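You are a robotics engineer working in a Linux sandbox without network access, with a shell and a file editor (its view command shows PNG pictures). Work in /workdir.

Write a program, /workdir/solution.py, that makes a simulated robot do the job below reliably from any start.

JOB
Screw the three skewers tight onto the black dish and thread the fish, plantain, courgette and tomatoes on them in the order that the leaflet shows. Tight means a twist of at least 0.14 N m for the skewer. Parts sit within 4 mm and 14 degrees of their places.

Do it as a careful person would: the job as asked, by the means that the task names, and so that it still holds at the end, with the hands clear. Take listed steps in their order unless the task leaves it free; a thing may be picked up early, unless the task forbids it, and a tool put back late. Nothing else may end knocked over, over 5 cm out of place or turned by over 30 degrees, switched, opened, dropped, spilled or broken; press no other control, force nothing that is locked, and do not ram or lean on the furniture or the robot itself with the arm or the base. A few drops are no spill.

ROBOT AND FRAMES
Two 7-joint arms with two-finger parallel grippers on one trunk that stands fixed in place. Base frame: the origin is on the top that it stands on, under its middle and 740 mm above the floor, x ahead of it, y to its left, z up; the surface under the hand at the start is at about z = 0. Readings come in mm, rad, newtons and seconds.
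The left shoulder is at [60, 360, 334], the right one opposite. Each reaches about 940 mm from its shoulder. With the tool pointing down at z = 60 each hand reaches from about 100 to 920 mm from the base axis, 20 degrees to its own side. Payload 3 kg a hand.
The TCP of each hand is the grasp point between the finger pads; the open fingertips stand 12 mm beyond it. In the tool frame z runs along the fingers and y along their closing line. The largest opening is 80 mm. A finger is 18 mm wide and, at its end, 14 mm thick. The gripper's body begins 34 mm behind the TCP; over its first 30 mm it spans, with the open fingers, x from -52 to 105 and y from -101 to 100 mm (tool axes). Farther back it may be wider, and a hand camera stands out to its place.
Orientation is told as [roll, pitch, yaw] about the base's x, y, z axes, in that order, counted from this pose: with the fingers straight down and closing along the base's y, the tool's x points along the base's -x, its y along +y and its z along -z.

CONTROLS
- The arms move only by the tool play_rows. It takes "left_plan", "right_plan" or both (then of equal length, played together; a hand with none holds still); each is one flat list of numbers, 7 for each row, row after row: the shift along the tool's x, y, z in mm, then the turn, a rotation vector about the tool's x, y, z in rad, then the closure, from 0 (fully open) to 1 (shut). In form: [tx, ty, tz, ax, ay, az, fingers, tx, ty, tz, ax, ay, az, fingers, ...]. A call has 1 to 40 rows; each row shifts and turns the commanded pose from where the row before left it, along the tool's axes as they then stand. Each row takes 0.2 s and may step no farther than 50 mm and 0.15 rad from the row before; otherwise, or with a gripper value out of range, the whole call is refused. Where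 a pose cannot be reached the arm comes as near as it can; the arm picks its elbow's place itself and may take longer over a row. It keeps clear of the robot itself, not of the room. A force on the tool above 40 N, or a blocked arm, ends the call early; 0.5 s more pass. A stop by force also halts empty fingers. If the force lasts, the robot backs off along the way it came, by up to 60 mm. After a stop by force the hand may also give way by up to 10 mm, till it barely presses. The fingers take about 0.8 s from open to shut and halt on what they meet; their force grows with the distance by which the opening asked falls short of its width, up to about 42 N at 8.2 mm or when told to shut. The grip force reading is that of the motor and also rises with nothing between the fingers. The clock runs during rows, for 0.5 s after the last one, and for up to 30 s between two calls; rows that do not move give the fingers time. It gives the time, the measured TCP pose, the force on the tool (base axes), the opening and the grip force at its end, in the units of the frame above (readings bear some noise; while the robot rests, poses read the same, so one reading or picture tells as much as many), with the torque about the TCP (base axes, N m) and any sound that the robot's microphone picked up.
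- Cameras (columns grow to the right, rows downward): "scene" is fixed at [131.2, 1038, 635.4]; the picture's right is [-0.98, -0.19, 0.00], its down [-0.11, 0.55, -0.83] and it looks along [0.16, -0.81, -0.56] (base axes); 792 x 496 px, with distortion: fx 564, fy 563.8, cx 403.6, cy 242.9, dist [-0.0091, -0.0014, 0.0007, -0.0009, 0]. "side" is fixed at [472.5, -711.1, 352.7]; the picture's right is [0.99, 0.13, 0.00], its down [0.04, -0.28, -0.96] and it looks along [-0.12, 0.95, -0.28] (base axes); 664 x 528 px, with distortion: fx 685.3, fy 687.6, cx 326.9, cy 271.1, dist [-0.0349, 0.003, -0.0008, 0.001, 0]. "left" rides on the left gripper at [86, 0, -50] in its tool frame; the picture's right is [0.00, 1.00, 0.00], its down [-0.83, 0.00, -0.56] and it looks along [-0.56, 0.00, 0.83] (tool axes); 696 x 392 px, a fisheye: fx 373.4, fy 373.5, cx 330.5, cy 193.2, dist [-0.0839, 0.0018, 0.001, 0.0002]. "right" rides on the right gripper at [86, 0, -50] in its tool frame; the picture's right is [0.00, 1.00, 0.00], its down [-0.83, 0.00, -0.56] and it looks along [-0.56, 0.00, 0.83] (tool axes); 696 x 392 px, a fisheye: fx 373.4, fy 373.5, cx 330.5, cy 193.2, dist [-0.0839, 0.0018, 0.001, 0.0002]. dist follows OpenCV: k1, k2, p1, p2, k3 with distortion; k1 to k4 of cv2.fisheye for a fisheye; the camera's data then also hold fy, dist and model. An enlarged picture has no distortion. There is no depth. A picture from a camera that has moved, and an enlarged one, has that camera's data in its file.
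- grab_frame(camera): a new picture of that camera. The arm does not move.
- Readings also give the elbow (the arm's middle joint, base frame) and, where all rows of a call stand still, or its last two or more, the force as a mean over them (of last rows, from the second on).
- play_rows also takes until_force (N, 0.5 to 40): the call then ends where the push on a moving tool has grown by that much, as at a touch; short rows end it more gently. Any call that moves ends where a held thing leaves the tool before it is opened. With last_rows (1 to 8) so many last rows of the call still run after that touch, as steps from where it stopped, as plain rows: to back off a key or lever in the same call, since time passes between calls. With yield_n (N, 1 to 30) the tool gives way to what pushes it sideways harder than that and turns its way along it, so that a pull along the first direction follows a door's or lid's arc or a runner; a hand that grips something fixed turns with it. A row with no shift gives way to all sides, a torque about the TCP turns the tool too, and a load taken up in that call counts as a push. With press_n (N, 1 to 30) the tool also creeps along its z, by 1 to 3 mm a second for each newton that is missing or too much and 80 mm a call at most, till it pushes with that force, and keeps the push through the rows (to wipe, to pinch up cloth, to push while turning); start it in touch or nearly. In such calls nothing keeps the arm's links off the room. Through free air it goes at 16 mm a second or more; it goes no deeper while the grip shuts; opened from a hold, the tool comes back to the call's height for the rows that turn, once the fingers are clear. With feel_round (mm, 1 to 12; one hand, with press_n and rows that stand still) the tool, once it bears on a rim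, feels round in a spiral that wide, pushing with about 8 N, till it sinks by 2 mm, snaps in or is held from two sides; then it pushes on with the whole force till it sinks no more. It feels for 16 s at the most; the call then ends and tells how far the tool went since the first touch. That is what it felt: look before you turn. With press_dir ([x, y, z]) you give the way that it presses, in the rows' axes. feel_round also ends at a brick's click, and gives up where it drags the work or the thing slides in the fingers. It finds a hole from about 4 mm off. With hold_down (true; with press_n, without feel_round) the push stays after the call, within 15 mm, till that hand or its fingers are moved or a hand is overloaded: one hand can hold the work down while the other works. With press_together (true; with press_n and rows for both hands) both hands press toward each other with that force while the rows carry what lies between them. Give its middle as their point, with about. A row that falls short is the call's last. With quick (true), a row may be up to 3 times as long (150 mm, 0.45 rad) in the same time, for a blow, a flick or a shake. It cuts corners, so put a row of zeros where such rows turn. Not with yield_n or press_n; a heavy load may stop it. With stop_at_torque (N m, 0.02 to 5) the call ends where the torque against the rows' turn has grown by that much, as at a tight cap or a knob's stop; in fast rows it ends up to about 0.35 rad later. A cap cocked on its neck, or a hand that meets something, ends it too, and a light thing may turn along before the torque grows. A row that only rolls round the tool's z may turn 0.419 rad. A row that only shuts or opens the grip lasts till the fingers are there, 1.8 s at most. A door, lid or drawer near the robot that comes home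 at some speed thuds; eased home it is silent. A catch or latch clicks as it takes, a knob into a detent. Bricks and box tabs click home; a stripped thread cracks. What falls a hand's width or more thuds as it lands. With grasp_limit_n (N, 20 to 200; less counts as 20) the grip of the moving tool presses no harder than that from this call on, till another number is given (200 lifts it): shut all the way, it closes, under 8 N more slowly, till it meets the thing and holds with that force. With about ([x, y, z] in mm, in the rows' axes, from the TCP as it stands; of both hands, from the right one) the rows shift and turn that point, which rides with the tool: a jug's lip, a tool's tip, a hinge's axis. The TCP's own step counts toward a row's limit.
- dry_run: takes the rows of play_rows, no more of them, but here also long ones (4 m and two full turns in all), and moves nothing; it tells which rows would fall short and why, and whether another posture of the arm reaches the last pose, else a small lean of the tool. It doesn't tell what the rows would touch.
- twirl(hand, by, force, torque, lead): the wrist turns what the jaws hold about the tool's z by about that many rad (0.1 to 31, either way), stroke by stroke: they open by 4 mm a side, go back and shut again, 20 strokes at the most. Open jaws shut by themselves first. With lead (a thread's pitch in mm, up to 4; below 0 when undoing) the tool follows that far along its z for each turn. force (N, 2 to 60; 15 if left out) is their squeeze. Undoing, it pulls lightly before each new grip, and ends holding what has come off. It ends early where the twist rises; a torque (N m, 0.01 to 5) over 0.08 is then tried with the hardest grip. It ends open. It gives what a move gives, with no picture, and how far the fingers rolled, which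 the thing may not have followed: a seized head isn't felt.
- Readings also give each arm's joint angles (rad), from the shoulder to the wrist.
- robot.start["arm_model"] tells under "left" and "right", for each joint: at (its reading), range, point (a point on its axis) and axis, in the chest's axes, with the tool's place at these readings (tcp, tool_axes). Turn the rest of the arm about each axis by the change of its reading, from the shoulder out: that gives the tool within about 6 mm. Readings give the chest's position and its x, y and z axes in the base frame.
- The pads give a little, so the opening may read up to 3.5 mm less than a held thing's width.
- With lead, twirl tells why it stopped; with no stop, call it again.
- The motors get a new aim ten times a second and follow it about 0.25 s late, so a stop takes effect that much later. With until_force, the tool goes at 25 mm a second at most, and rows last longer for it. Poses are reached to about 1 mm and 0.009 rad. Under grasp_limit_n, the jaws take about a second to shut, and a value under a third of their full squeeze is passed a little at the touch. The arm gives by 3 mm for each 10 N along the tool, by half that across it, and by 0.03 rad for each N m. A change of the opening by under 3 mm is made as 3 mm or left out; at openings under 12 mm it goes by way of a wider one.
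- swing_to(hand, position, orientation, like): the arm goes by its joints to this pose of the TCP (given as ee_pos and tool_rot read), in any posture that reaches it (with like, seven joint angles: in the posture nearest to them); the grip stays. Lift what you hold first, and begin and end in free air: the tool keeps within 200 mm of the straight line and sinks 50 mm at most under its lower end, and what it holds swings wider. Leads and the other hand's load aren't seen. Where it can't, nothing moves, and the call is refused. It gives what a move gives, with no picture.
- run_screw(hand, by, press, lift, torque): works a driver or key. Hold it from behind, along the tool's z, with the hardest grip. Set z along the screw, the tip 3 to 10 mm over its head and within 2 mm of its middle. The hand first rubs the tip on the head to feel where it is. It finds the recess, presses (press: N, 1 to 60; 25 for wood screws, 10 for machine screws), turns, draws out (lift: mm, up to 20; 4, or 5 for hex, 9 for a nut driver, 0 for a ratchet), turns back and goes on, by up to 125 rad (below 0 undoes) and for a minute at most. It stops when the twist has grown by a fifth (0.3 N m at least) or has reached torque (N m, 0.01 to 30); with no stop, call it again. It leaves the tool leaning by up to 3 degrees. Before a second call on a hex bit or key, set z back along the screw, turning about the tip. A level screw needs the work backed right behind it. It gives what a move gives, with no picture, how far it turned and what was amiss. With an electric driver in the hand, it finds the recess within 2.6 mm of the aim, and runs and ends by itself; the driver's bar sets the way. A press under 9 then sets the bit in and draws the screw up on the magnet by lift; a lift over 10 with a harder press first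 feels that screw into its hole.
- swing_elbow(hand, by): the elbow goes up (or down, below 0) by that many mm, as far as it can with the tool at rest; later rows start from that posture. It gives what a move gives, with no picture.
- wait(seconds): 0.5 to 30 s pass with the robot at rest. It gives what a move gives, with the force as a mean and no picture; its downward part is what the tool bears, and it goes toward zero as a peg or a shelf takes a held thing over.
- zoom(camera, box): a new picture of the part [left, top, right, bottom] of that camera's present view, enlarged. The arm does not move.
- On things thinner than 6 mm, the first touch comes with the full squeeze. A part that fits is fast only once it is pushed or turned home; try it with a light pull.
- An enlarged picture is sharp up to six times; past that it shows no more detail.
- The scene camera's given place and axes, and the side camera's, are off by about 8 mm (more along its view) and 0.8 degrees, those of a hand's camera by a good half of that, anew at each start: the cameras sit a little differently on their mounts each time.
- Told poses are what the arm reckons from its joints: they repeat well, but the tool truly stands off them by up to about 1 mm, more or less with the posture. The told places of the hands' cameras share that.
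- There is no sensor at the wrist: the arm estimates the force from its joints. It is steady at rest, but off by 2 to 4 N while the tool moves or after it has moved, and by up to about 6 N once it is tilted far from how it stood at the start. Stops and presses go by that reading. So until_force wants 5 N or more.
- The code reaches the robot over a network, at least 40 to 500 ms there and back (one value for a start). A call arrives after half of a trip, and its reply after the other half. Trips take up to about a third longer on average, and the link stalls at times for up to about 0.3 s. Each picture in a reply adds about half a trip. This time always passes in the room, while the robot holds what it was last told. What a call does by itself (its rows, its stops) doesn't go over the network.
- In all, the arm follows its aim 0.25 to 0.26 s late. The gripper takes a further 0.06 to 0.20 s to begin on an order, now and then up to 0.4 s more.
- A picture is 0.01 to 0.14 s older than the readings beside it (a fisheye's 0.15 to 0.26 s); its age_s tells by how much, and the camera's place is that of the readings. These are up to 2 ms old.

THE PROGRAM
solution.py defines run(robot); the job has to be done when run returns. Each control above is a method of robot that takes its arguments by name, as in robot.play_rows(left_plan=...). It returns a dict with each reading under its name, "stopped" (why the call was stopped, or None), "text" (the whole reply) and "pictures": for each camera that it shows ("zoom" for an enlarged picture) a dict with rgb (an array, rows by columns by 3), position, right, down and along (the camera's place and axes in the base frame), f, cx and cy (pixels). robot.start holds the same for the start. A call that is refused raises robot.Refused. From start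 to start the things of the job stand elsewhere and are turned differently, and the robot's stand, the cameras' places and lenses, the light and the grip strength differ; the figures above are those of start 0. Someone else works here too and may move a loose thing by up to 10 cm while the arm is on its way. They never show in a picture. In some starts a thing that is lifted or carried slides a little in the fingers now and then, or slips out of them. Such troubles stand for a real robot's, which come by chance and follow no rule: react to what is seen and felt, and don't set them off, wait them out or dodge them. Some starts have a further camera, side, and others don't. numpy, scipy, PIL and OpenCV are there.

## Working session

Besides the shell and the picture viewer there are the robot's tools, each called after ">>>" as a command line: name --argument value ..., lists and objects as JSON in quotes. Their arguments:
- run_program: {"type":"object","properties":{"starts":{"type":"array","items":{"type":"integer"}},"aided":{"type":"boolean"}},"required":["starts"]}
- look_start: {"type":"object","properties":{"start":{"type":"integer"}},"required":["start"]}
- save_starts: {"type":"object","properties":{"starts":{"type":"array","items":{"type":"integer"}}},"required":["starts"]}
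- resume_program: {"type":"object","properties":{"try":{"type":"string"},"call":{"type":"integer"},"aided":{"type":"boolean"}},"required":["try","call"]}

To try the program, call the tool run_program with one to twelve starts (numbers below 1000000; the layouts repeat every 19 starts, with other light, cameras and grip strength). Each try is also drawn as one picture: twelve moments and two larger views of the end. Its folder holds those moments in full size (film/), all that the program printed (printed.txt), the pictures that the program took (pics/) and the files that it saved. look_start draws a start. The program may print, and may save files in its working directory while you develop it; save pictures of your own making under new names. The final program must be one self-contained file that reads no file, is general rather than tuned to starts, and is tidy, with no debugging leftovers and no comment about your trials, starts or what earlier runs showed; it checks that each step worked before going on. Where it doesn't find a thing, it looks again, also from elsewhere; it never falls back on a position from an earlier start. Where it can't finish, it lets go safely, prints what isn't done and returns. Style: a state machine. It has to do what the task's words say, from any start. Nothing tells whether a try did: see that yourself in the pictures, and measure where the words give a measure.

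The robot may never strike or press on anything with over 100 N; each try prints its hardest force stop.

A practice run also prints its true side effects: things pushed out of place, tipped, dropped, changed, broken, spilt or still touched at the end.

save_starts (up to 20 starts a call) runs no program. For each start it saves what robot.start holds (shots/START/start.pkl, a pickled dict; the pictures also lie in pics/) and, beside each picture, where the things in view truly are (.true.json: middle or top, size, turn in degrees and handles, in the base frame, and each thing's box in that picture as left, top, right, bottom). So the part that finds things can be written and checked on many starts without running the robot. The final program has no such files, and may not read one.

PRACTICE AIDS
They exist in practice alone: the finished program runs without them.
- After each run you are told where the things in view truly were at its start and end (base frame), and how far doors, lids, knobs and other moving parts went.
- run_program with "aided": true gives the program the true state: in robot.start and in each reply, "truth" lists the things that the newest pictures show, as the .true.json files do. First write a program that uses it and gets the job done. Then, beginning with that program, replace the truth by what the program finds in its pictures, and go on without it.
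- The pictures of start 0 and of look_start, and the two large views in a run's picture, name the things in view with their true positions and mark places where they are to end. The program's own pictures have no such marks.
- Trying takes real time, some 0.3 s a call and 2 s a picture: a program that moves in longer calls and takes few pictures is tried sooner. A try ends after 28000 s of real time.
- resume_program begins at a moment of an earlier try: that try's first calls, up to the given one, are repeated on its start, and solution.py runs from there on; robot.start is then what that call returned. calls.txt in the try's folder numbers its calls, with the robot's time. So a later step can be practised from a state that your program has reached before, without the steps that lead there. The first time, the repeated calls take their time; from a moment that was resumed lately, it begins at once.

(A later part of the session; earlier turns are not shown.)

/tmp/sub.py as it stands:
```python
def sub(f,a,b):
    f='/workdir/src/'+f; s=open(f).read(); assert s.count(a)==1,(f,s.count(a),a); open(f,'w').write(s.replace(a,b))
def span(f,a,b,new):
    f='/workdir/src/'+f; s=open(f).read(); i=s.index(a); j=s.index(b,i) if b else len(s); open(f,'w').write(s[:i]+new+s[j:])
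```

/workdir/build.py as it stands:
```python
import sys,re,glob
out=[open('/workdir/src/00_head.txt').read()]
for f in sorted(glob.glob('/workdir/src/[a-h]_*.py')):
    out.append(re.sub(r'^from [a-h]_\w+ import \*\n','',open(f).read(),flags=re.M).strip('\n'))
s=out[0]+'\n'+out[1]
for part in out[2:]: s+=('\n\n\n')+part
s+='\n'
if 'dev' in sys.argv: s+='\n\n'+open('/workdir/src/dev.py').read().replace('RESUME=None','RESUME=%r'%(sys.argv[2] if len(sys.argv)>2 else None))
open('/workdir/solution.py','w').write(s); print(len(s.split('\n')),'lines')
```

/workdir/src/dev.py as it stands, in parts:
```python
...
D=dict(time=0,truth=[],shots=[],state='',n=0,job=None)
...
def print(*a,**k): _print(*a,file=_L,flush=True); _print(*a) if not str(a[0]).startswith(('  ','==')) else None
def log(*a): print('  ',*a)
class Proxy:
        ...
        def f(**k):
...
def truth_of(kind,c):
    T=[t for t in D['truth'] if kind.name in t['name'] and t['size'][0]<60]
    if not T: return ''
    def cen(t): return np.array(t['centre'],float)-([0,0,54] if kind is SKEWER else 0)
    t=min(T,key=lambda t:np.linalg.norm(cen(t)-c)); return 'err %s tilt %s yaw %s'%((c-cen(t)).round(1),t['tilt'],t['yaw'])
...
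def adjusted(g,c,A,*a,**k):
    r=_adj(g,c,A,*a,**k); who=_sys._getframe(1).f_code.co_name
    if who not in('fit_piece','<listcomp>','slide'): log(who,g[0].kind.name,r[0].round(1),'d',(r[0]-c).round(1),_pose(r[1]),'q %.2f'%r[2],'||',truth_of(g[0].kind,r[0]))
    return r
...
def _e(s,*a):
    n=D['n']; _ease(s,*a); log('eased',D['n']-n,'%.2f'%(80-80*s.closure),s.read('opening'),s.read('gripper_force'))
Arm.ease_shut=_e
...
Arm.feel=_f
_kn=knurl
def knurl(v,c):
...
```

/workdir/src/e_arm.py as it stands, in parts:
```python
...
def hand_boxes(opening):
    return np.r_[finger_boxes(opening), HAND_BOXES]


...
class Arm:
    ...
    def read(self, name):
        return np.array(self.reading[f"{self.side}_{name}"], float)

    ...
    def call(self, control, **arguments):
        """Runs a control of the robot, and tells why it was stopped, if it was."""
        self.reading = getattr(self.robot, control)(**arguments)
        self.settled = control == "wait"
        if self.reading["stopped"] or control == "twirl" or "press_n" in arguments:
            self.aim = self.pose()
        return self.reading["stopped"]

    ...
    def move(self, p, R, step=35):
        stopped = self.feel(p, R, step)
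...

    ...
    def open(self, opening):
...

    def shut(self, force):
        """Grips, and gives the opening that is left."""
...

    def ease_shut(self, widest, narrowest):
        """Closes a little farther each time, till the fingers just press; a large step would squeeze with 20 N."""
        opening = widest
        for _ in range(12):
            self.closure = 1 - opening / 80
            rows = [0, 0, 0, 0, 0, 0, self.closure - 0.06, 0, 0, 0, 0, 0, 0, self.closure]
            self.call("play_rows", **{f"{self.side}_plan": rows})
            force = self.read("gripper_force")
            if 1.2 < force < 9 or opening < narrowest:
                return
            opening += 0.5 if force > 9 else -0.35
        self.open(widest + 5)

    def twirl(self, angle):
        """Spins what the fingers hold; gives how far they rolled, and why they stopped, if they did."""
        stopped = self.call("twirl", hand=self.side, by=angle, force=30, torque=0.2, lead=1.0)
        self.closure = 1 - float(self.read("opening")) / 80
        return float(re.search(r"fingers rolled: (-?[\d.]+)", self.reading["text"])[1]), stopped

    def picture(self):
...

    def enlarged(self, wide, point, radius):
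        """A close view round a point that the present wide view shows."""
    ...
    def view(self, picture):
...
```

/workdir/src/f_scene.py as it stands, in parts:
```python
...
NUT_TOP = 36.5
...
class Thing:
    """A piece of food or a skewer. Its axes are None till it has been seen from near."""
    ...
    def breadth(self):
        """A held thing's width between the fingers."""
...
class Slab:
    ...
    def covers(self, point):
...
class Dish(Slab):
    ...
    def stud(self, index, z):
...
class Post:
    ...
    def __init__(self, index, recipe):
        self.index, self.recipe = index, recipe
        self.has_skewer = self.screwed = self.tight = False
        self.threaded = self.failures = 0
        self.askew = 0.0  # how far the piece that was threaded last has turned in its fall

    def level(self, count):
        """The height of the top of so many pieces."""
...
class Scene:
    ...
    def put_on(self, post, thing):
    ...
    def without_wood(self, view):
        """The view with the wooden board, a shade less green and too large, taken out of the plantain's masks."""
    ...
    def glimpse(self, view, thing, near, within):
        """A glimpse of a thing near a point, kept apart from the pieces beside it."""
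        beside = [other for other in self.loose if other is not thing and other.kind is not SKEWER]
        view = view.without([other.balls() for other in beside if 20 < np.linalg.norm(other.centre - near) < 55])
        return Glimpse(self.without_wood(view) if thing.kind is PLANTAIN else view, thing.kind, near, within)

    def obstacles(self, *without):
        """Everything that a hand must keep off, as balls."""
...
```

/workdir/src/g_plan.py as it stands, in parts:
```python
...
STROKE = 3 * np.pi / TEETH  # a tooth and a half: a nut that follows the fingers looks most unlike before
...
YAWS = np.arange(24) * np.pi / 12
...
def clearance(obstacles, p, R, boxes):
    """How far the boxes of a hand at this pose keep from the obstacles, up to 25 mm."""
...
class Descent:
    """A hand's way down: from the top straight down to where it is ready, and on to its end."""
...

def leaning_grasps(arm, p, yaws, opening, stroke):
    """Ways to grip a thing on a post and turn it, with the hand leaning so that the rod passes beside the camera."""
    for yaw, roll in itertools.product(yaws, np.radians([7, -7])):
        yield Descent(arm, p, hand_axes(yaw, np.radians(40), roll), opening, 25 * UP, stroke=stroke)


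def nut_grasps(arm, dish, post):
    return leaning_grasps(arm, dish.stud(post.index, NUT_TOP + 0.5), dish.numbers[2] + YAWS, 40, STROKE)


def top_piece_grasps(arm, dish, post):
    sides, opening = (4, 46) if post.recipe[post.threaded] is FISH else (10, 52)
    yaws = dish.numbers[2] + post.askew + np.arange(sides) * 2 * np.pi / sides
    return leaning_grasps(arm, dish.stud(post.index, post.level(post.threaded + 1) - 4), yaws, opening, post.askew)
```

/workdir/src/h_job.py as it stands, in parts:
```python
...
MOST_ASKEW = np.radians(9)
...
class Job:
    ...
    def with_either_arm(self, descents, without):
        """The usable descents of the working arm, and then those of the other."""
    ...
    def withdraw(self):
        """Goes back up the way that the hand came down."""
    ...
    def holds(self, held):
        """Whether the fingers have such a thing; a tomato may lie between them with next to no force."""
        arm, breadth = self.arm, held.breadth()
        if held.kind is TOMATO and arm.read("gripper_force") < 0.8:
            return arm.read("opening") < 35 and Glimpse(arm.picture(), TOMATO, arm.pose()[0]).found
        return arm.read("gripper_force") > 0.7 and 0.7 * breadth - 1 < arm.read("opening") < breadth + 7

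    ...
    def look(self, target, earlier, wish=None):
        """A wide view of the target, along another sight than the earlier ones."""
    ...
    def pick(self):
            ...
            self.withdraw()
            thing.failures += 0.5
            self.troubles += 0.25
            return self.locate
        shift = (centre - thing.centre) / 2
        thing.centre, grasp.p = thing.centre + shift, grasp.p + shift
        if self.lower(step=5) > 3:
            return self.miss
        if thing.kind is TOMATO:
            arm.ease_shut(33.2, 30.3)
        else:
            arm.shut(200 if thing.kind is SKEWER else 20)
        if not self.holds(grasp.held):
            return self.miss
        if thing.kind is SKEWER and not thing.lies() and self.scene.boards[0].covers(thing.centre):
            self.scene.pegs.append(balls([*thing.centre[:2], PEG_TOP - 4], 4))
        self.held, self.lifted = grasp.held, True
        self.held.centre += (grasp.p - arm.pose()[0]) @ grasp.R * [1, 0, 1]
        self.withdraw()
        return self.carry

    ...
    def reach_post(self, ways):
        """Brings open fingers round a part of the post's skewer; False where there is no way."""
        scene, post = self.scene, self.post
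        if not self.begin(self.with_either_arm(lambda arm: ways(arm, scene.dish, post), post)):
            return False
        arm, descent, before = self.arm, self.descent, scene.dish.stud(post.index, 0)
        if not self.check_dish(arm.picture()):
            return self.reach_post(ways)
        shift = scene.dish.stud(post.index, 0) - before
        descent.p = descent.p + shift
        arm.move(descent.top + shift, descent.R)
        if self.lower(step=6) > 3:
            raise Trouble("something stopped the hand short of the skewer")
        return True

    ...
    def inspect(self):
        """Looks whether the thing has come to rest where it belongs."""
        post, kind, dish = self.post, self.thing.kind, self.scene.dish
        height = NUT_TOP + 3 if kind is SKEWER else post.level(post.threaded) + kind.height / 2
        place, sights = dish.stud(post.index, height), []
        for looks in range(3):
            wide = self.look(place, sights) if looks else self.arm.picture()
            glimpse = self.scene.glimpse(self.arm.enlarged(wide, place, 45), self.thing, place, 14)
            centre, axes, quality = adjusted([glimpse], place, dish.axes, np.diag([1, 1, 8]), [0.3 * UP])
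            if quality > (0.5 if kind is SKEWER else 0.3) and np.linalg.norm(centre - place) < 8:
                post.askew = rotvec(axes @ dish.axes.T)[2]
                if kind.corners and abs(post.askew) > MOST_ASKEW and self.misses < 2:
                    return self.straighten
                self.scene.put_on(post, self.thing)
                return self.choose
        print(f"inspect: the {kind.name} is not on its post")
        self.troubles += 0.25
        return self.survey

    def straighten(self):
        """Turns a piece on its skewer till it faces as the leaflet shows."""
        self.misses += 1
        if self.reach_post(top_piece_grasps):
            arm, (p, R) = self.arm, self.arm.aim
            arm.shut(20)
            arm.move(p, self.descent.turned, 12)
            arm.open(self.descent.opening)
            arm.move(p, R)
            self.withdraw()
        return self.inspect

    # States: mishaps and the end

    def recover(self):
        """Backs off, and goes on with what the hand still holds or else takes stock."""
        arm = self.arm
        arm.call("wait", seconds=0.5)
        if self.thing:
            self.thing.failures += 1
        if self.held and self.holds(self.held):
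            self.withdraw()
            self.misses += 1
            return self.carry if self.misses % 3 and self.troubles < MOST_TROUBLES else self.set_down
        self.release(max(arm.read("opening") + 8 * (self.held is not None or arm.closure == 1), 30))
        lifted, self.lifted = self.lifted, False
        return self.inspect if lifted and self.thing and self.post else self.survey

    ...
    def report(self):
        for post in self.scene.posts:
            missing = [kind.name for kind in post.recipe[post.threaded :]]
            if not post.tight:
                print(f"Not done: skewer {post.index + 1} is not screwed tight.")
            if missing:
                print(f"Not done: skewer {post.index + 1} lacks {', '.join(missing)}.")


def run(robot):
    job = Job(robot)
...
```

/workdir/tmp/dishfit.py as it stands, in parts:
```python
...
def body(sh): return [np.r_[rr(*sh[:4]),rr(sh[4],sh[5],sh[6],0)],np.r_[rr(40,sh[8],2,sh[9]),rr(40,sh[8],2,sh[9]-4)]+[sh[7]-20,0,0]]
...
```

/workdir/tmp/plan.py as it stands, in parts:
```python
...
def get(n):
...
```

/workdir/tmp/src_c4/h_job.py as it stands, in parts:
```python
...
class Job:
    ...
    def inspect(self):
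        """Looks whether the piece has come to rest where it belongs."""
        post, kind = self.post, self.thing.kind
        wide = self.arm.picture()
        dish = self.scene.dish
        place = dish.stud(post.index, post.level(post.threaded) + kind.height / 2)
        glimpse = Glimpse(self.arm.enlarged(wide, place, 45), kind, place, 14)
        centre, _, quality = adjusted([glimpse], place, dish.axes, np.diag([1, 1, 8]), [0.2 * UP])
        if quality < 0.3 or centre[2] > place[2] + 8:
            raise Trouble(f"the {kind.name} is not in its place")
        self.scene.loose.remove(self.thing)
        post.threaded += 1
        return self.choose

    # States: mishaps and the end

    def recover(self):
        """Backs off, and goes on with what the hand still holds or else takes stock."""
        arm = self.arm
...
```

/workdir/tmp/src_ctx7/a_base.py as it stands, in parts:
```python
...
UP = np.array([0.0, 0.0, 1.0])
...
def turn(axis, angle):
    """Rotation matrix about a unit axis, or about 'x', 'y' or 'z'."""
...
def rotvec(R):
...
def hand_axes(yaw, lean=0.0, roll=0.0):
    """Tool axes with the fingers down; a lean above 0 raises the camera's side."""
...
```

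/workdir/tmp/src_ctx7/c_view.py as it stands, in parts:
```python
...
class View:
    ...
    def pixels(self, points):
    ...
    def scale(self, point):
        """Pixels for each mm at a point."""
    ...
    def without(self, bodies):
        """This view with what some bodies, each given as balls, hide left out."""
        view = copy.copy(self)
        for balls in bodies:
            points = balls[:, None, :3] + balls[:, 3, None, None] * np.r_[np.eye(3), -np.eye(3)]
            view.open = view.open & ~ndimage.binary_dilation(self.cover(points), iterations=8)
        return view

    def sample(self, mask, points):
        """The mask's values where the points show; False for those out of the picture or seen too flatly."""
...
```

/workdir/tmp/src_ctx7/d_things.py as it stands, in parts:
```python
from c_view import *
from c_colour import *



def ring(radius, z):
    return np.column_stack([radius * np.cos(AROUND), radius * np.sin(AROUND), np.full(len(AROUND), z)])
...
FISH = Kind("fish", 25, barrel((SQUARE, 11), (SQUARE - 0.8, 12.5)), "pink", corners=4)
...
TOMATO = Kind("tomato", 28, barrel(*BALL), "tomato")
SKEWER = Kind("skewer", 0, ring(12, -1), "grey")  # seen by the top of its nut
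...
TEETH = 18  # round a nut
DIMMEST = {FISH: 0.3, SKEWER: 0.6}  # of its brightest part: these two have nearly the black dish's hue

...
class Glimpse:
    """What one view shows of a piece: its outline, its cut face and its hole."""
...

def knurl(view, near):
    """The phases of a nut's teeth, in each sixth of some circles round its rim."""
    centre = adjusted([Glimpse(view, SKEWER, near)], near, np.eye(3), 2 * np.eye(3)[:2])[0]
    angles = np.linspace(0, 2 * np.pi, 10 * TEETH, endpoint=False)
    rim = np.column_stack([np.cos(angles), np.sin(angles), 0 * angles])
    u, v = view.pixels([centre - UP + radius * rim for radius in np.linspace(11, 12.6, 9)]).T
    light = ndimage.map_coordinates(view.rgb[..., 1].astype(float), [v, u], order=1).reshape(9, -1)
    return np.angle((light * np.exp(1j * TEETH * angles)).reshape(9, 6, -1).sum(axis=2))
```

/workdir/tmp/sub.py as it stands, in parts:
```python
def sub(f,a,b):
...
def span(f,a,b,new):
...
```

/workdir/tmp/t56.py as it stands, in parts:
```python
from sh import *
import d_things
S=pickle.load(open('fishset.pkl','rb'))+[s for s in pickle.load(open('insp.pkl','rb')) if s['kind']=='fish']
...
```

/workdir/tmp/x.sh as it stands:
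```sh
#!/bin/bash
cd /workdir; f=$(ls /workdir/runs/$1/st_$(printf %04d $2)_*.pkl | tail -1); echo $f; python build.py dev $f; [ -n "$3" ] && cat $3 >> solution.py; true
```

```bash
cd /workdir && for r in 046_start48 047_start48; do echo $r; head -c 1400 runs/$r/printed.txt; done; grep -h eased runs/04[15]*/log.txt | awk '{printf "%s/%s/%s/%s ", $2,$3,$4,$5}' | head -c 900
```

```text
046_start48
28.1 17.5
[('skewer dish', [395.0, -105.0, 15.0], 0, -5.0, [259.0, 120.0, 29.0]), ('fish chunk', [267.0, 65.0, 25.0], 0, 20.0, [34.0, 34.0, 25.0]), ('fish chunk', [433.0, 179.0, 25.0], 0, -146.0, [34.0, 34.0, 25.0]), ('fish chunk', [457.0, -111.0, 143.0], 0, -6.0, [34.0, 34.0, 25.0]), ('skewer', [457.0, -111.0, 91.0], 0, -125.0, [25.0, 25.0, 145.0]), ('skewer', [308.0, -97.0, 91.0], 0, -39.0, [25.0, 25.0, 145.0]), ('skewer', [383.0, -104.0, 91.0], 0, -19.0, [25.0, 25.0, 145.0])]
047_start48
width x0 [(34, 34.1, 0.5), (33.5, 32.5, 5.7)]
width y0 [(34, 34.5, 0.1), (33.5, 33.7, 0.9), (33, 33.3, 1.9)]
y [(29.2, 18.2), (29.2, 17.5), (29.2, 17.7), (29.2, 17.7), (29.2, 17.9)]
y [(29.0, 18.1), (29.0, 18.3), (29.0, 17.8)]
y [(28.9, 18.7), (28.9, 18.5), (28.9, 18.5)]
width y1 [(34, 34.1, 0.0), (33.5, 33.1, 0.1), (33, 33.1, 0.1), (32.5, 32.1, 0.0)]
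width x1 [(34, 34.1, 0.0), (33.5, 34.1, 2.3)]
x [(30.0, 20.5), (29.2, 18.0), (29.2, 17.9), (29.2, 17.6), (29.2, 17.9)]
width x2 [(34, 34.2, 0.0), (33.5, 33.1, 0.0), (33, 33.1, 0.1), (32.5, 32.2, 0.0)]
x [(29.0, 17.9), (29.0, 18.3), (29.0, 18.0)]
width x3 [(34, 34.1, 0.0), (33.5, 34.1, 0.0), (33, 32.9, 0.1), (32.5, 32.9, 0.1)]
7/31.10/31.6/2.3 3/32.50/32.8/1.6 1/33.20/33.5/1.4 1/33.20/33.4/1.4 7/31.10/31.4/1.7 2/32.85/32.8/1.3 11/30.55/30.7/1.4 4/32.15/32.2/2.0 3/32.50/33.0/2.4 7/31.10/31.6/2.2 4/32.15/31.5/4.6 10/30.90/31.0/1.4 3/32.50/32.8/1.4 1/33.20/34.2/1.9 4/32.15/31.7/4.9 4/32.15/32.3/1.8 1/33.20/33.3/1.4 8/30.75/31.3/3.0 5/31.80/31.7/1.8 7/31.10/30.0/3.9 2/32.85/33.0/1.3 3/32.50/32.8/1.3 1/33.20/32.5/4.9 6/31.45/31.5/1.5 1/33.20/32.5/5.3 7/31.10/31.5/1.5 8/30.75/31.0/1.6 8/30.75/31.2/2.3 3/32.50/32.6/1.5 
```

```bash
cd /workdir/tmp && cat plan.py | head -50; cat sub.py
```

```text
# offline planner check over saved scenes: python plan.py [layouts]
from ld import *
import time,os
from up import upgrade
from t2 import views as dviews
N={'fish':FISH,'plan':PLANTAIN,'cour':COURGETTE,'cher':TOMATO,'skew':SKEWER}
class Rb: pass
def from_data(r):
    d=dviews(r); n=int(r.split('start')[1]); rb=Rb(); rb.start=pickle.load(open('/workdir/shots/%d/start.pkl'%(n%19),'rb')); j=Job(rb); j.robot=None
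    for a in j.arms: a.robot=None; a.reading={k:v for k,v in a.reading.items() if k!='pictures'}
    def mk2(s):
        v=View(s['pic'],s['R'],s['mount'],s['T']); padded=finger_boxes(80)+[[-3],[3]]
        v.open=~np.any([v.cover(s['p']+b@s['R'].T) for b in corners(padded)],axis=0); return v
    V=[mk2(s) for s in d['shots'] if s['tag']=='survey']; sc=j.scene; sc.map_table(V); sc.dish=sc.find_dish(V)
    for t in d['truth']:
        if t['size'][0]>60: continue
        k=N[t['name'][:4]]; c=np.array(t['centre'],float); A=turn('z',np.radians(t['yaw']))
        S=[s for s in d['shots'] if s['kind']=='zoom' and s['tag']==t['name']+' %d %d'%tuple(t['centre'][:2])]
        if k is SKEWER: c[2]=30.5; A=np.eye(3)
        elif t['tilt']>3:
            G=[g for g in (Glimpse(mk2(s),k,c) for s in S) if g.found]
            if len(G)>1: c,A,_=resting_pose(G,c)
            else: print('no fit',t)
        sc.loose.append(Thing(k,c,A))
    return j
def get(n):
    f='/workdir/tmp/lay/%d.pkl'%n
    return upgrade(_U(open(f,'rb')).load()) if os.path.exists(f) else None
from ld import _U
class _P(pickle.Pickler):
    def persistent_id(s,o):
        if isinstance(o,Kind): return ('kind',o.name)
def check(n,j):
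    sc=j.scene; out=[]; t0=time.time()
    def first(g): return next(iter(g),None)
    while True:
        st=j.choose_offline()
        if st is None: break
        if st=='stuck': out.append('STUCK'); break
        th,post=j.thing,j.post; tag=''
        if th.axes is None: th.axes=np.eye(3); tag='?'
        for it in range(3):
            g=first(j.good_grasps())
            if g is None: tag+='X'; break
            j.arm=g.arm; d=first(j.to_post(g.arm,g.held))
            if d: break
            if post is None: tag+='^'
            d=first(j.to_stand(g.arm,g.held)); tag+="s" if d else "a"; d=d or first(j.to_table(g.arm,g.held)); A=d.R@g.held.axes; th.centre=d.p+d.R@g.held.centre
            if A[2,2]>0.7: A=from_rotvec(np.cross(A[:,2],UP)/max(1e-9,np.linalg.norm(np.cross(A[:,2],UP)))*np.arccos(min(1,A[2,2])))@A; th.centre[2]=th.kind.height/2 or 18.5
            th.axes=A
def sub(f,a,b):
    f='/workdir/src/'+f.removesuffix('.py')+'.py'; s=open(f).read(); assert s.count(a)==1,(f,s.count(a),a); open(f,'w').write(s.replace(a,b))
def span(f,a,b,new):
    f='/workdir/src/'+f.removesuffix('.py')+'.py'; s=open(f).read(); i=s.index(a); j=s.index(b,i) if b else len(s); open(f,'w').write(s[:i]+new+s[j:])
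```

```bash
cd /workdir/tmp && export OMP_NUM_THREADS=1 && cat > ed5.py <<'E'
from sub import *
sub('d_things','from c_view import *\nfrom c_colour import *\n\n\n\n','from c_view import *\n\n\n')
sub('d_things','''DIMMEST = {''','''SOFT = {TOMATO: 1.2, FISH: 7.0}  # N; the grip that holds them and leaves no dent
DIMMEST = {''')
sub('d_things','''def knurl(view, near):''','''def askew(view, kind, centre, axes):
    """By how much a piece with corners is turned from these axes, going by the straight edges of its upper face."""
    half = 180 // kind.corners
    side = kind.body[:, 1].max() + np.arange(-5, 2.6, 0.5)[:, None] + 1j * np.linspace(-8, 8, 17)
    flat = np.exp(1j * np.radians(np.arange(360) + 90 - half))[:, None, None] * side
    points = centre + np.stack([flat.real, flat.imag, np.full(flat.shape, kind.height / 2)], axis=-1) @ axes.T
    colours = np.log(cv2.GaussianBlur(view.rgb.astype(np.float32), (0, 0), 0.4 * view.scale(centre)) + 15)
    samples = cv2.remap(colours, np.float32(view.pixels(points)).reshape(360, -1, 2), None, cv2.INTER_LINEAR)
    steps = np.linalg.norm(np.diff(samples.reshape(*flat.shape, 3), axis=1), axis=3)
    edges = np.sqrt(steps).mean(axis=2).max(axis=1)
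    return np.radians(edges.reshape(kind.corners, -1).sum(axis=0).argmax() - half)


def knurl(view, near):''')
span('e_arm','    def ease_shut','    def twirl','''    def ease_shut(self, width, least):
        """Closes a little farther each time, till the fingers press with at least so much, and not much more."""
        opening = first = width + 1.8 - least / 3
        for _ in range(12):
            self.closure = 1 - opening / 80
            rows = [0, 0, 0, 0, 0, 0, self.closure - 0.06, 0, 0, 0, 0, 0, 0, self.closure]
            self.call("play_rows", **{f"{self.side}_plan": rows})
            force = self.read("gripper_force")
            if least < force < least + 8 or opening < first - 2.9:
                return
            opening += 0.5 if force > least else -0.35
        self.open(width + 6)

    def grip(self, kind, width):
        """Shuts the fingers on a thing, no harder than its kind bears."""
        if kind in SOFT:
            self.ease_shut(width, SOFT[kind])
        else:
            self.shut(200 if kind is SKEWER else 20)

''')
sub('f_scene','''        return Glimpse(self.without_wood(view) if''','''        if self.dish.covers(near):
            view.masks = {**view.masks, "fish": view.masks["flesh"]}  # the dish has the hue of a fish's skin
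        return Glimpse(self.without_wood(view) if''')
span('g_plan','def leaning_grasps',None,'''def nut_grasps(arm, dish, post):
    """Ways to grip a nut and turn it, with the hand leaning so that the rod passes beside the camera."""
    for yaw, roll in itertools.product(dish.numbers[2] + YAWS, np.radians([7, -7])):
        R = hand_axes(yaw, np.radians(40), roll)
        yield Descent(arm, dish.stud(post.index, NUT_TOP + 0.5), R, 40, 25 * UP, stroke=STROKE)


def top_piece_grasps(arm, dish, post):
    """Ways to grip the piece that was threaded last and turn it straight, at once or a part of the way."""
    kind, p = post.recipe[post.threaded], dish.stud(post.index, post.level(post.threaded + 1) - 4)
    yaws = dish.numbers[2] + post.askew + (YAWS[::6] if kind is FISH else YAWS)
    hands = [(40, 9), (40, -9), (40, 0), (50, 0), (60, 0), (72, 0), (85, 0)]
    for yaw, (lean, roll), most in itertools.product(yaws, np.radians(hands), (0.8, 0.2)):
        R, stroke = hand_axes(yaw, lean, roll), np.clip(post.askew, -most, most)
        back = 25 * UP if roll else -45 * R[:, 2]
        drawback = 3 * abs(post.askew - stroke) + 3 * abs(roll)
        yield Descent(arm, p, R, 44 if kind is FISH else 50, back, stroke=stroke, drawback=drawback)
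''')
sub('h_job','''        if thing.kind is TOMATO:
            arm.ease_shut(33.2, 30.3)
        else:
            arm.shut(200 if thing.kind is SKEWER else 20)
''','''        arm.grip(thing.kind, grasp.held.breadth())
''')
sub('h_job','''arm.read("opening") < 35 and Glimpse''','''arm.read("opening") < breadth + 3.3 and Glimpse''')
sub('h_job','''ways(arm, scene.dish, post), post)):''','''ways(arm, scene.dish, post), self.thing or post)):''')
sub('h_job','''"""Brings open fingers round a part of the post's skewer;''','''"""Brings open fingers round the post's skewer or its top piece;''')
span('h_job','''        for looks in range(3):
            wide = self.look(place''','''        print(f"inspect: the''','''        wide = self.arm.picture()
        for looks in range(3):
            if looks or not wide.sample(wide.open, place + ring(16, 0)).all():
                wide = self.look(place, sights)
            close = self.arm.enlarged(wide, place, 45)
            post.askew = askew(close, kind, place, dish.axes) if kind.corners else 0.0
            glimpse = self.scene.glimpse(close, self.thing, place, 14)
            centre, _, quality = adjusted([glimpse], place, turn("z", post.askew) @ dish.axes, np.diag([1, 1, 8]))
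            if quality > (0.5 if kind is SKEWER else 0.3) and np.linalg.norm(centre - place) < 8:
                if abs(post.askew) > MOST_ASKEW and self.misses < 6:
                    return self.straighten
                post.crooked += [kind.name] * int(abs(post.askew) > np.radians(14))
                self.scene.put_on(post, self.thing)
                return self.choose
''')
span('h_job','''        self.misses += 1
        if self.reach_post(top_piece''','''    # States: mishaps''','''        self.misses += 1
        if self.reach_post(top_piece_grasps):
            arm, (p, R), kind = self.arm, self.arm.aim, self.thing.kind
            arm.grip(kind, np.ptp(kind.body[:, 1]))
            arm.move(p, self.descent.turned, 12)
            arm.open(self.descent.opening)
            arm.move(p, R)
            self.withdraw()
        return self.inspect

''')
sub('h_job','''8 * (self.held is not None or arm.closure == 1), 30))''','''8 * (self.held is not None or arm.read("gripper_force") > 1), 30))''')
sub('h_job','''                print(f"Not done: skewer {post.index + 1} lacks {', '.join(missing)}.")
''','''                print(f"Not done: skewer {post.index + 1} lacks {', '.join(missing)}.")
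            for name in post.crooked:
                print(f"Not done: the {name} on skewer {post.index + 1} is not turned as the leaflet shows.")
''')
sub('f_scene','''has turned in its fall
''','''has turned in its fall
        self.crooked = []
''')
sub('c_view','''        view = copy.copy(self)
        for balls''','''        view = copy.copy(self)
        for balls''')
sub('dev',"'eased',D['n']-n,","'eased',D['n']-n,'%.1f'%a[0],")
sub('dev','''_kn=knurl''','''_ask=askew
def askew(v,k,c,A):
    r=_ask(v,k,c,A); log('askew %.0f'%np.degrees(r),'dish %.0f'%np.degrees(np.arctan2(A[1,0],A[0,0])),truth_of(k,c)); return r
_kn=knurl''')
E
python ed5.py; cat up.py; cat > t58.py <<'E'
from plan import *
import collections
for n in [int(a) for a in sys.argv[1:]] or range(19):
    j=get(n); sc=j.scene; out=[]
    for p in sc.posts: p.has_skewer=p.screwed=p.tight=True
    sc.loose=[t for t in sc.loose if t.kind is not SKEWER]
    for pi,layer in((0,0),(2,0),(0,1),(1,2),(1,3),(2,3)):
        for p in sc.posts: p.threaded=layer+(p.index!=pi)
        post=sc.posts[pi]; s=''
        for a in(-33,-15,15,33):
            post.askew=np.radians(a)
            d=next(j.with_either_arm(lambda arm:top_piece_grasps(arm,sc.dish,post),None),None)
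            s+='X' if d is None else '%d%s'%(np.degrees(np.arcsin(d.R[2,0]))/10+.5,'p' if abs(abs(rotvec(d.turned@d.R.T)[2])-abs(post.askew))>0.01 else '')
        out.append(s)
    print(n,out,flush=True)
E
grep -n "__main__" plan.py; timeout 550 python t58.py
```

```text
def upgrade(j):
    import numpy as np
    from scipy import ndimage
    sc=j.scene
    if not hasattr(sc,'unconfirmed'):
        sc.unconfirmed=[]; sc.table=ndimage.binary_erosion(sc.table&~sc.leaflet,iterations=4,border_value=1)
    return j
_old=upgrade
def upgrade(j):
    _old(j)
    for t in j.scene.loose+[j.thing]*bool(j.thing): t.__dict__.setdefault('missed',[])
    for p in j.scene.posts: p.__dict__.setdefault('failures',0)
    j.__dict__.setdefault('lifted',False)
    return j
_old2=upgrade
def upgrade(j):
    _old2(j)
    import sys, numpy as np; j.scene.__dict__.setdefault('pegs',[])
    G=type(j).__init__.__globals__
    for a in j.arms: a.parking=[(np.multiply(p,[1,a.outward,1]),G['hand_axes'](a.outward*1.3,0.2)) for p in G['PARKING_PLACES']]
    for a,o in (j.arms,j.arms[::-1]): a.bounds=G['robot_bounds'](o)
    return j
68:if __name__=='__main__':
0 ['XXXX', 'XXXX', '77X5', 'XXXX', 'XXXX', '6666']
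1 ['XXXX', 'XXXX', '5599', 'XXXX', 'XXXX', '4445']
2 ['XXXX', 'XXXX', '5755', 'XXXX', 'XXXX', '5555']
3 ['XXXX', 'XXXX', '7599', 'XXXX', 'XXXX', '6666']
4 ['XXXX', 'XXXX', 'XXXX', 'XXXX', 'XXXX', '6666']
5 ['XXXX', 'XXXX', '5755', 'XXXX', 'XXXX', '5555']
6 ['XXXX', 'XXXX', '5755', 'XXXX', 'XXXX', '445p6p']
7 ['XXXX', 'XXXX', '9955', 'XXXX', 'XXXX', '4444p']
8 ['XXXX', 'XXXX', '7755', 'XXXX', 'XXXX', '5555']
9 ['XXXX', 'XXXX', '7557', 'XXXX', 'XXXX', '6555']
10 ['XXXX', 'XXXX', '5555', 'XXXX', 'XXXX', '6666']
11 ['XXXX', 'XXXX', '7755', 'XXXX', 'XXXX', '5555']
12 ['XXXX', 'XXXX', '5555', 'XXXX', 'XXXX', '6666']
13 ['XXXX', 'XXXX', '7755', 'XXXX', 'XXXX', '6666']
14 ['XXXX', 'XXXX', '5555', 'XXXX', 'XXXX', '6666']
15 ['XXXX', 'XXXX', '7755', 'XXXX', 'XXXX', '6666']
16 ['XXXX', 'XXXX', '5755', 'XXXX', 'XXXX', '6666']
17 ['XXXX', 'XXXX', '5995', 'XXXX', 'XXXX', '4p445p']
18 ['XXXX', 'XXXX', '59XX', 'XXXX', 'XXXX', '6666']
```

```bash
cd /workdir/tmp && export OMP_NUM_THREADS=1 && cat >> up.py <<'E'
_old3=upgrade
def upgrade(j):
    _old3(j)
    for p in j.scene.posts: p.__dict__.setdefault('crooked',[])
    return j
E
cat > t59.py <<'E'
from plan import *
j=get(10); sc=j.scene
for p in sc.posts: p.has_skewer=p.screwed=p.tight=True
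sc.loose=[]; O=None
for pi,layer in((1,2),(1,3)):
    for p in sc.posts: p.threaded=layer+(p.index!=pi)
    post=sc.posts[pi]; O=sc.obstacles(); p=sc.dish.stud(pi,post.level(layer+1)-4)
    for yaw in(0,10,20,30,45,60,75,90):
        print(pi,layer,yaw,end=': ')
        for lean in(0,20,30,40,50,60,72,85,-40,-60,-75,-87):
            R=hand_axes(sc.dish.numbers[2]+np.radians(yaw),np.radians(lean)); B=hand_boxes(46)
            g=[clearance(O,p,R,b[None]) for b in B]; print('%d:%.0f(%d)'%(lean,min(g),np.argmin(g)),end=' ')
        print()
E
python t59.py
```

```text
1 2 0: 0:-2(4) 20:-2(4) 30:-2(4) 40:-5(6) 50:-14(6) 60:-14(6) 72:-14(5) 85:-14(5) -40:-4(7) -60:-10(7) -75:-12(8) -87:-12(8) 
1 2 10: 0:-2(4) 20:-2(4) 30:-2(4) 40:-5(6) 50:-14(6) 60:-14(6) 72:-14(5) 85:-14(5) -40:-3(7) -60:-10(7) -75:-10(7) -87:-12(5) 
1 2 20: 0:-2(4) 20:-2(4) 30:-2(4) 40:-5(6) 50:-14(6) 60:-14(6) 72:-14(5) 85:-14(5) -40:-2(5) -60:-2(5) -75:-8(5) -87:-12(5) 
1 2 30: 0:-2(4) 20:-2(4) 30:-2(4) 40:-2(5) 50:-11(6) 60:-14(6) 72:-14(5) 85:-14(5) -40:-2(5) -60:-2(5) -75:-8(5) -87:-12(5) 
1 2 45: 0:-2(4) 20:-2(4) 30:-2(4) 40:-2(5) 50:-4(5) 60:-12(5) 72:-14(5) 85:-14(5) -40:-2(5) -60:-6(5) -75:-8(5) -87:-12(5) 
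1 2 60: 0:-2(4) 20:-2(4) 30:-2(4) 40:-2(4) 50:-2(4) 60:-8(4) 72:-13(4) 85:-14(4) -40:-2(4) -60:-2(4) -75:-8(4) -87:-8(4) 
1 2 75: 0:-2(4) 20:-2(4) 30:-2(4) 40:-2(4) 50:-2(4) 60:-2(4) 72:1(4) 85:-1(4) -40:-2(4) -60:-2(4) -75:-2(7) -87:-4(7) 
1 2 90: 0:-2(4) 20:-2(4) 30:-2(4) 40:1(5) 50:4(1) 60:3(1) 72:3(1) 85:3(1) -40:-2(6) -60:3(1) -75:-2(7) -87:-4(7) 
1 3 0: 0:-2(4) 20:-2(4) 30:-2(6) 40:-2(6) 50:-10(6) 60:-10(6) 72:-14(6) 85:-14(6) -40:-8(7) -60:-13(8) -75:-14(5) -87:-14(5) 
1 3 10: 0:-2(4) 20:-2(4) 30:-2(6) 40:-2(5) 50:-10(6) 60:-10(6) 72:-14(6) 85:-14(6) -40:-7(7) -60:-12(7) -75:-14(5) -87:-14(5) 
1 3 20: 0:-2(4) 20:-2(4) 30:-2(6) 40:-2(5) 50:-10(6) 60:-10(6) 72:-14(6) 85:-14(6) -40:-2(5) -60:-3(5) -75:-14(5) -87:-14(5) 
1 3 30: 0:-2(4) 20:-2(4) 30:-2(6) 40:-2(5) 50:-7(6) 60:-10(6) 72:-14(6) 85:-14(6) -40:-2(5) -60:-6(5) -75:-14(5) -87:-14(5) 
1 3 45: 0:-2(4) 20:-2(4) 30:-2(5) 40:-2(5) 50:-2(5) 60:-8(5) 72:-10(5) 85:-11(5) -40:-2(5) -60:-9(5) -75:-14(5) -87:-14(5) 
1 3 60: 0:-2(4) 20:-2(4) 30:-2(4) 40:-2(4) 50:-2(4) 60:-4(4) 72:-9(4) 85:-10(4) -40:-2(4) -60:-5(4) -75:-13(4) -87:-14(4) 
1 3 75: 0:-2(4) 20:-2(4) 30:-2(4) 40:-2(4) 50:-2(4) 60:-1(4) 72:-1(4) 85:-1(4) -40:-2(4) -60:-1(4) -75:1(4) -87:-1(4) 
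1 3 90: 0:-2(4) 20:-2(4) 30:-1(4) 40:4(4) 50:5(3) 60:5(3) 72:5(3) 85:5(3) -40:4(3) -60:3(3) -75:3(3) -87:3(7) 
```

```bash
cd /workdir/tmp && export OMP_NUM_THREADS=1 && cat > ed5.py <<'E'
from sub import *
span('g_plan','def top_piece_grasps',None,'''def top_piece_grasps(arm, dish, post):
    """Ways to grip the piece that was threaded last and turn it straight, at once or a part of the way."""
    kind, centre = post.recipe[post.threaded], dish.stud(post.index, post.level(post.threaded + 1) - 6)
    hands = np.radians([(40, 8), (40, -8), (50, 0), (60, 0), (75, 0)])
    strokes = {np.clip(post.askew, -most, most) for most in (0.8, 0.25)}
    for spin, (lean, roll), stroke, short in itertools.product(np.arange(48) * np.pi / 24, hands, strokes, (0, 7)):
        R = hand_axes(dish.numbers[2] + spin, lean, roll)
        width = Thing(kind, centre, R.T @ turn("z", post.askew) @ dish.axes).breadth()
        on_corners = (kind is FISH) * abs(np.sin(2 * (spin - post.askew)))
        drawback = 3 * abs(post.askew - stroke) + 3 * abs(roll) + 2 * on_corners + short / 10
        back = 25 * UP if roll else -45 * R[:, 2]
        yield Descent(arm, centre - short * R[:, 2], R, width + 9, back, stroke=stroke, drawback=drawback, margin=1)
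''')
sub('h_job','''            arm, (p, R), kind = self.arm, self.arm.aim, self.thing.kind
            arm.grip(kind, np.ptp(kind.body[:, 1]))
            arm.move(p, self.descent.turned, 12)
''','''            arm, (p, R), axis = self.arm, self.arm.aim, self.scene.dish.stud(self.post.index, 0)
            arm.grip(self.thing.kind, self.descent.opening - 9)
            arm.move(axis + self.descent.turned @ R.T @ (p - axis), self.descent.turned, 12)
''')
E
python ed5.py; sed -i "s/s+='X' if d is None else '%d%s'%(np.degrees(np.arcsin(d.R\[2,0\]))\/10+.5,/s+='X' if d is None else '%d%s'%(np.degrees(np.arcsin(d.R[2,0]))\/10+.4,/" t58.py; timeout 570 python t58.py 0 4 6 7 10 17 18
```

```text
0 ['4444', '7777', '7745', '5p555p', '4p455p', '6666']
4 ['XXXX', '7777', 'XXXX', 'XXXX', '5p644p', '6666']
6 ['4774', '4444', '7775', '6p655p', '5p666p', '46p44']
7 ['7777', '4p444p', '7775', '5p566p', '4p466p', '4444p']
10 ['4477', '7477', '5777', '5p555p', '4p466p', '6666']
17 ['4777', '4p444p', '7777', '5p566p', '5p666p', '4p444']
18 ['4444', '7744', '7774', '6p655p', '5p644p', '6666']
```

```bash
cd /workdir/tmp && export OMP_NUM_THREADS=1 && cat > ed5.py <<'E'
from sub import *
sub('g_plan','''        width = Thing(kind, centre, R.T @ turn("z", post.askew) @ dish.axes).breadth()
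''','''        held = Thing(kind, short * UP, R.T @ turn("z", post.askew) @ dish.axes)
''')
sub('g_plan','''R, width + 9, back, stroke=stroke, drawback=drawback, margin=1)''','''R, held.breadth() + 9, back, held, drawback, stroke, margin=1)''')
sub('h_job','self.descent.opening - 9)','self.descent.held.breadth())')
E
python ed5.py; sed 's/sc.loose=\[t for t in sc.loose if t.kind is not SKEWER\]/print(sc.dish.numbers,[(t.kind.name,t.centre.round()) for t in sc.loose if np.linalg.norm(t.centre-sc.dish.stud(1,0))<200]); sc.loose=[]/' t58.py > t60.py; timeout 570 python t60.py 4; cd ..; python build.py dev; ls runs/045_start48/st_* | sed 's/.*st_//' | tr '\n' ' ' | cut -c1-1500
```

```text
[178.43  85.92  -0.05] [('plantain', array([206., 261.,  11.])), ('tomato', array([192., -50.,  14.]))]
4 ['XXXX', '7777', 'XXXX', 'XXXX', '5p644p', '6666']
2141 lines
0000_start.pkl 0002_survey.pkl 0066_choose.pkl 0068_locate.pkl 0076_pick.pkl 0086_carry.pkl 0088_align.pkl 0096_seat.pkl 0097_screw.pkl 0104_tighten.pkl 0132_choose.pkl 0132_locate.pkl 0141_pick.pkl 0151_carry.pkl 0153_align.pkl 0161_seat.pkl 0165_screw.pkl 0179_tighten.pkl 0207_choose.pkl 0207_locate.pkl 0216_pick.pkl 0226_carry.pkl 0228_align.pkl 0236_seat.pkl 0240_screw.pkl 0254_tighten.pkl 0282_choose.pkl 0282_locate.pkl 0291_pick.pkl 0301_carry.pkl 0303_align.pkl 0309_thread.pkl 0315_inspect.pkl 0319_choose.pkl 0319_locate.pkl 0329_pick.pkl 0339_carry.pkl 0341_align.pkl 0347_thread.pkl 0354_inspect.pkl 0358_choose.pkl 0358_locate.pkl 0371_pick.pkl 0381_carry.pkl 0383_align.pkl 0389_thread.pkl 0395_inspect.pkl 0399_straighten.pkl 0412_inspect.pkl 0420_choose.pkl 0420_locate.pkl 0433_pick.pkl 0443_carry.pkl 0445_align.pkl 0451_thread.pkl 0459_inspect.pkl 0463_choose.pkl 0463_locate.pkl 0472_pick.pkl 0482_carry.pkl 0484_align.pkl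 0490_thread.pkl 0500_inspect.pkl 0504_choose.pkl 0504_locate.pkl 0513_pick.pkl 0523_carry.pkl 0525_align.pkl 0531_thread.pkl 0537_inspect.pkl 0541_choose.pkl 0541_locate.pkl 0550_pick.pkl 0560_carry.pkl 0562_align.pkl 0568_thread.pkl 0574_inspect.pkl 0578_choose.pkl 0578_locate.pkl 0587_pick.pkl 0604_carry.pkl 0606_align.pkl 0612_thread.pkl 0622_inspect.pkl 0626_choose.pkl 0627_locate.pkl 0635_pick.pkl 0645_carry.pkl 0647_align.pkl 0653_thread.pkl 0659_inspect.pkl 0663_choose.pkl 0663_locate.pkl 0672_pick.pkl 0682_carry.pkl 0684_align.pkl 0690_thre
```

```bash
cd /workdir && cat > tmp/e12.py <<'E'
_dl=deliveries
def deliveries(arm,held,dish,post):
    if held.kind.corners:
        dish=copy.copy(dish); axes=dish.axes; stud=[dish.stud(i,0) for i in range(3)]
        dish.axes=turn('z',np.radians({(0,0):28,(2,0):-22,(0,1):20,(1,2):-32,(1,3):20,(2,3):25}[post.index,post.threaded]))@axes
        dish.stud=lambda i,z:stud[i]+z*UP
    return _dl(arm,held,dish,post)
E
tmp/x.sh 045_start48 319 tmp/e12.py
```

```text
/workdir/runs/045_start48/st_0319_locate.pkl
2141 lines
```

>>> resume_program --try "045_start48" --call 319 --aided true

```text
start 48: the program ran to its end; ended at 1759 s after 818 calls; force stops 0; side effects: grill fish2 broken; picture: runs/049_start48/film.png
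truly, at the start (base frame, mm): skewer dish middle [395.0, -107.0, 15.0], turned -5.0 degrees; plantain slice middle [433.0, 270.0, 11.0], turned -128.0 degrees; fish chunk middle [267.0, 65.0, 25.0], turned 20.0 degrees; courgette slice middle [384.0, -233.0, 9.0], turned -13.0 degrees; cherry tomato middle [180.0, -404.0, 14.0], turned -114.0 degrees; courgette slice middle [469.0, -494.0, 9.0], turned 125.0 degrees; cherry tomato middle [503.0, -328.0, 14.0], turned 168.0 degrees; plantain slice middle [254.0, 312.0, 11.0], turned -109.0 degrees; fish chunk middle [433.0, 179.0, 25.0], turned -146.0 degrees; fish chunk middle [343.0, 120.0, 25.0], turned 11.0 degrees; courgette slice middle [525.0, -266.0, 9.0], turned -112.0 degrees; cherry tomato middle [367.0, -535.0, 14.0], turned -133.0 degrees; plantain slice middle [193.0, 238.0, 11.0], turned -166.0 degrees; skewer middle [241.0, -455.0, 85.0], turned -90.0 degrees; skewer middle [316.0, -456.0, 85.0], turned -90.0 degrees; skewer middle [391.0, -456.0, 85.0], turned -90.0 degrees
truly, at the end (base frame, mm): skewer dish middle [395.0, -104.0, 15.0], turned -6.0 degrees; plantain slice middle [382.0, -103.0, 92.0], turned -157.0 degrees; fish chunk middle [309.0, -96.0, 70.0], turned -7.0 degrees; courgette slice middle [383.0, -103.0, 45.0], turned -27.0 degrees; cherry tomato middle [308.0, -96.0, 113.0], turned -27.0 degrees; courgette slice middle [458.0, -111.0, 70.0], turned 177.0 degrees; cherry tomato middle [457.0, -110.0, 92.0], turned -167.0 degrees; plantain slice middle [457.0, -110.0, 117.0], turned -72.0 degrees; fish chunk middle [382.0, -103.0, 115.0], turned -7.0 degrees; fish chunk middle [457.0, -110.0, 49.0], turned -8.0 degrees; courgette slice middle [308.0, -96.0, 91.0], turned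 -89.0 degrees; cherry tomato middle [383.0, -104.0, 67.0], turned 10.0 degrees; plantain slice middle [309.0, -95.0, 47.0], turned -70.0 degrees; skewer middle [457.0, -111.0, 91.0], turned -125.0 degrees; skewer middle [308.0, -95.0, 91.0], turned -39.0 degrees; skewer middle [383.0, -103.0, 91.0], turned -20.0 degrees
pick: the fingers did not get the tomato
carry: the tomato has slipped out of the fingers
inspect: the tomato is not on its post
inspect: the tomato is not on its post
```

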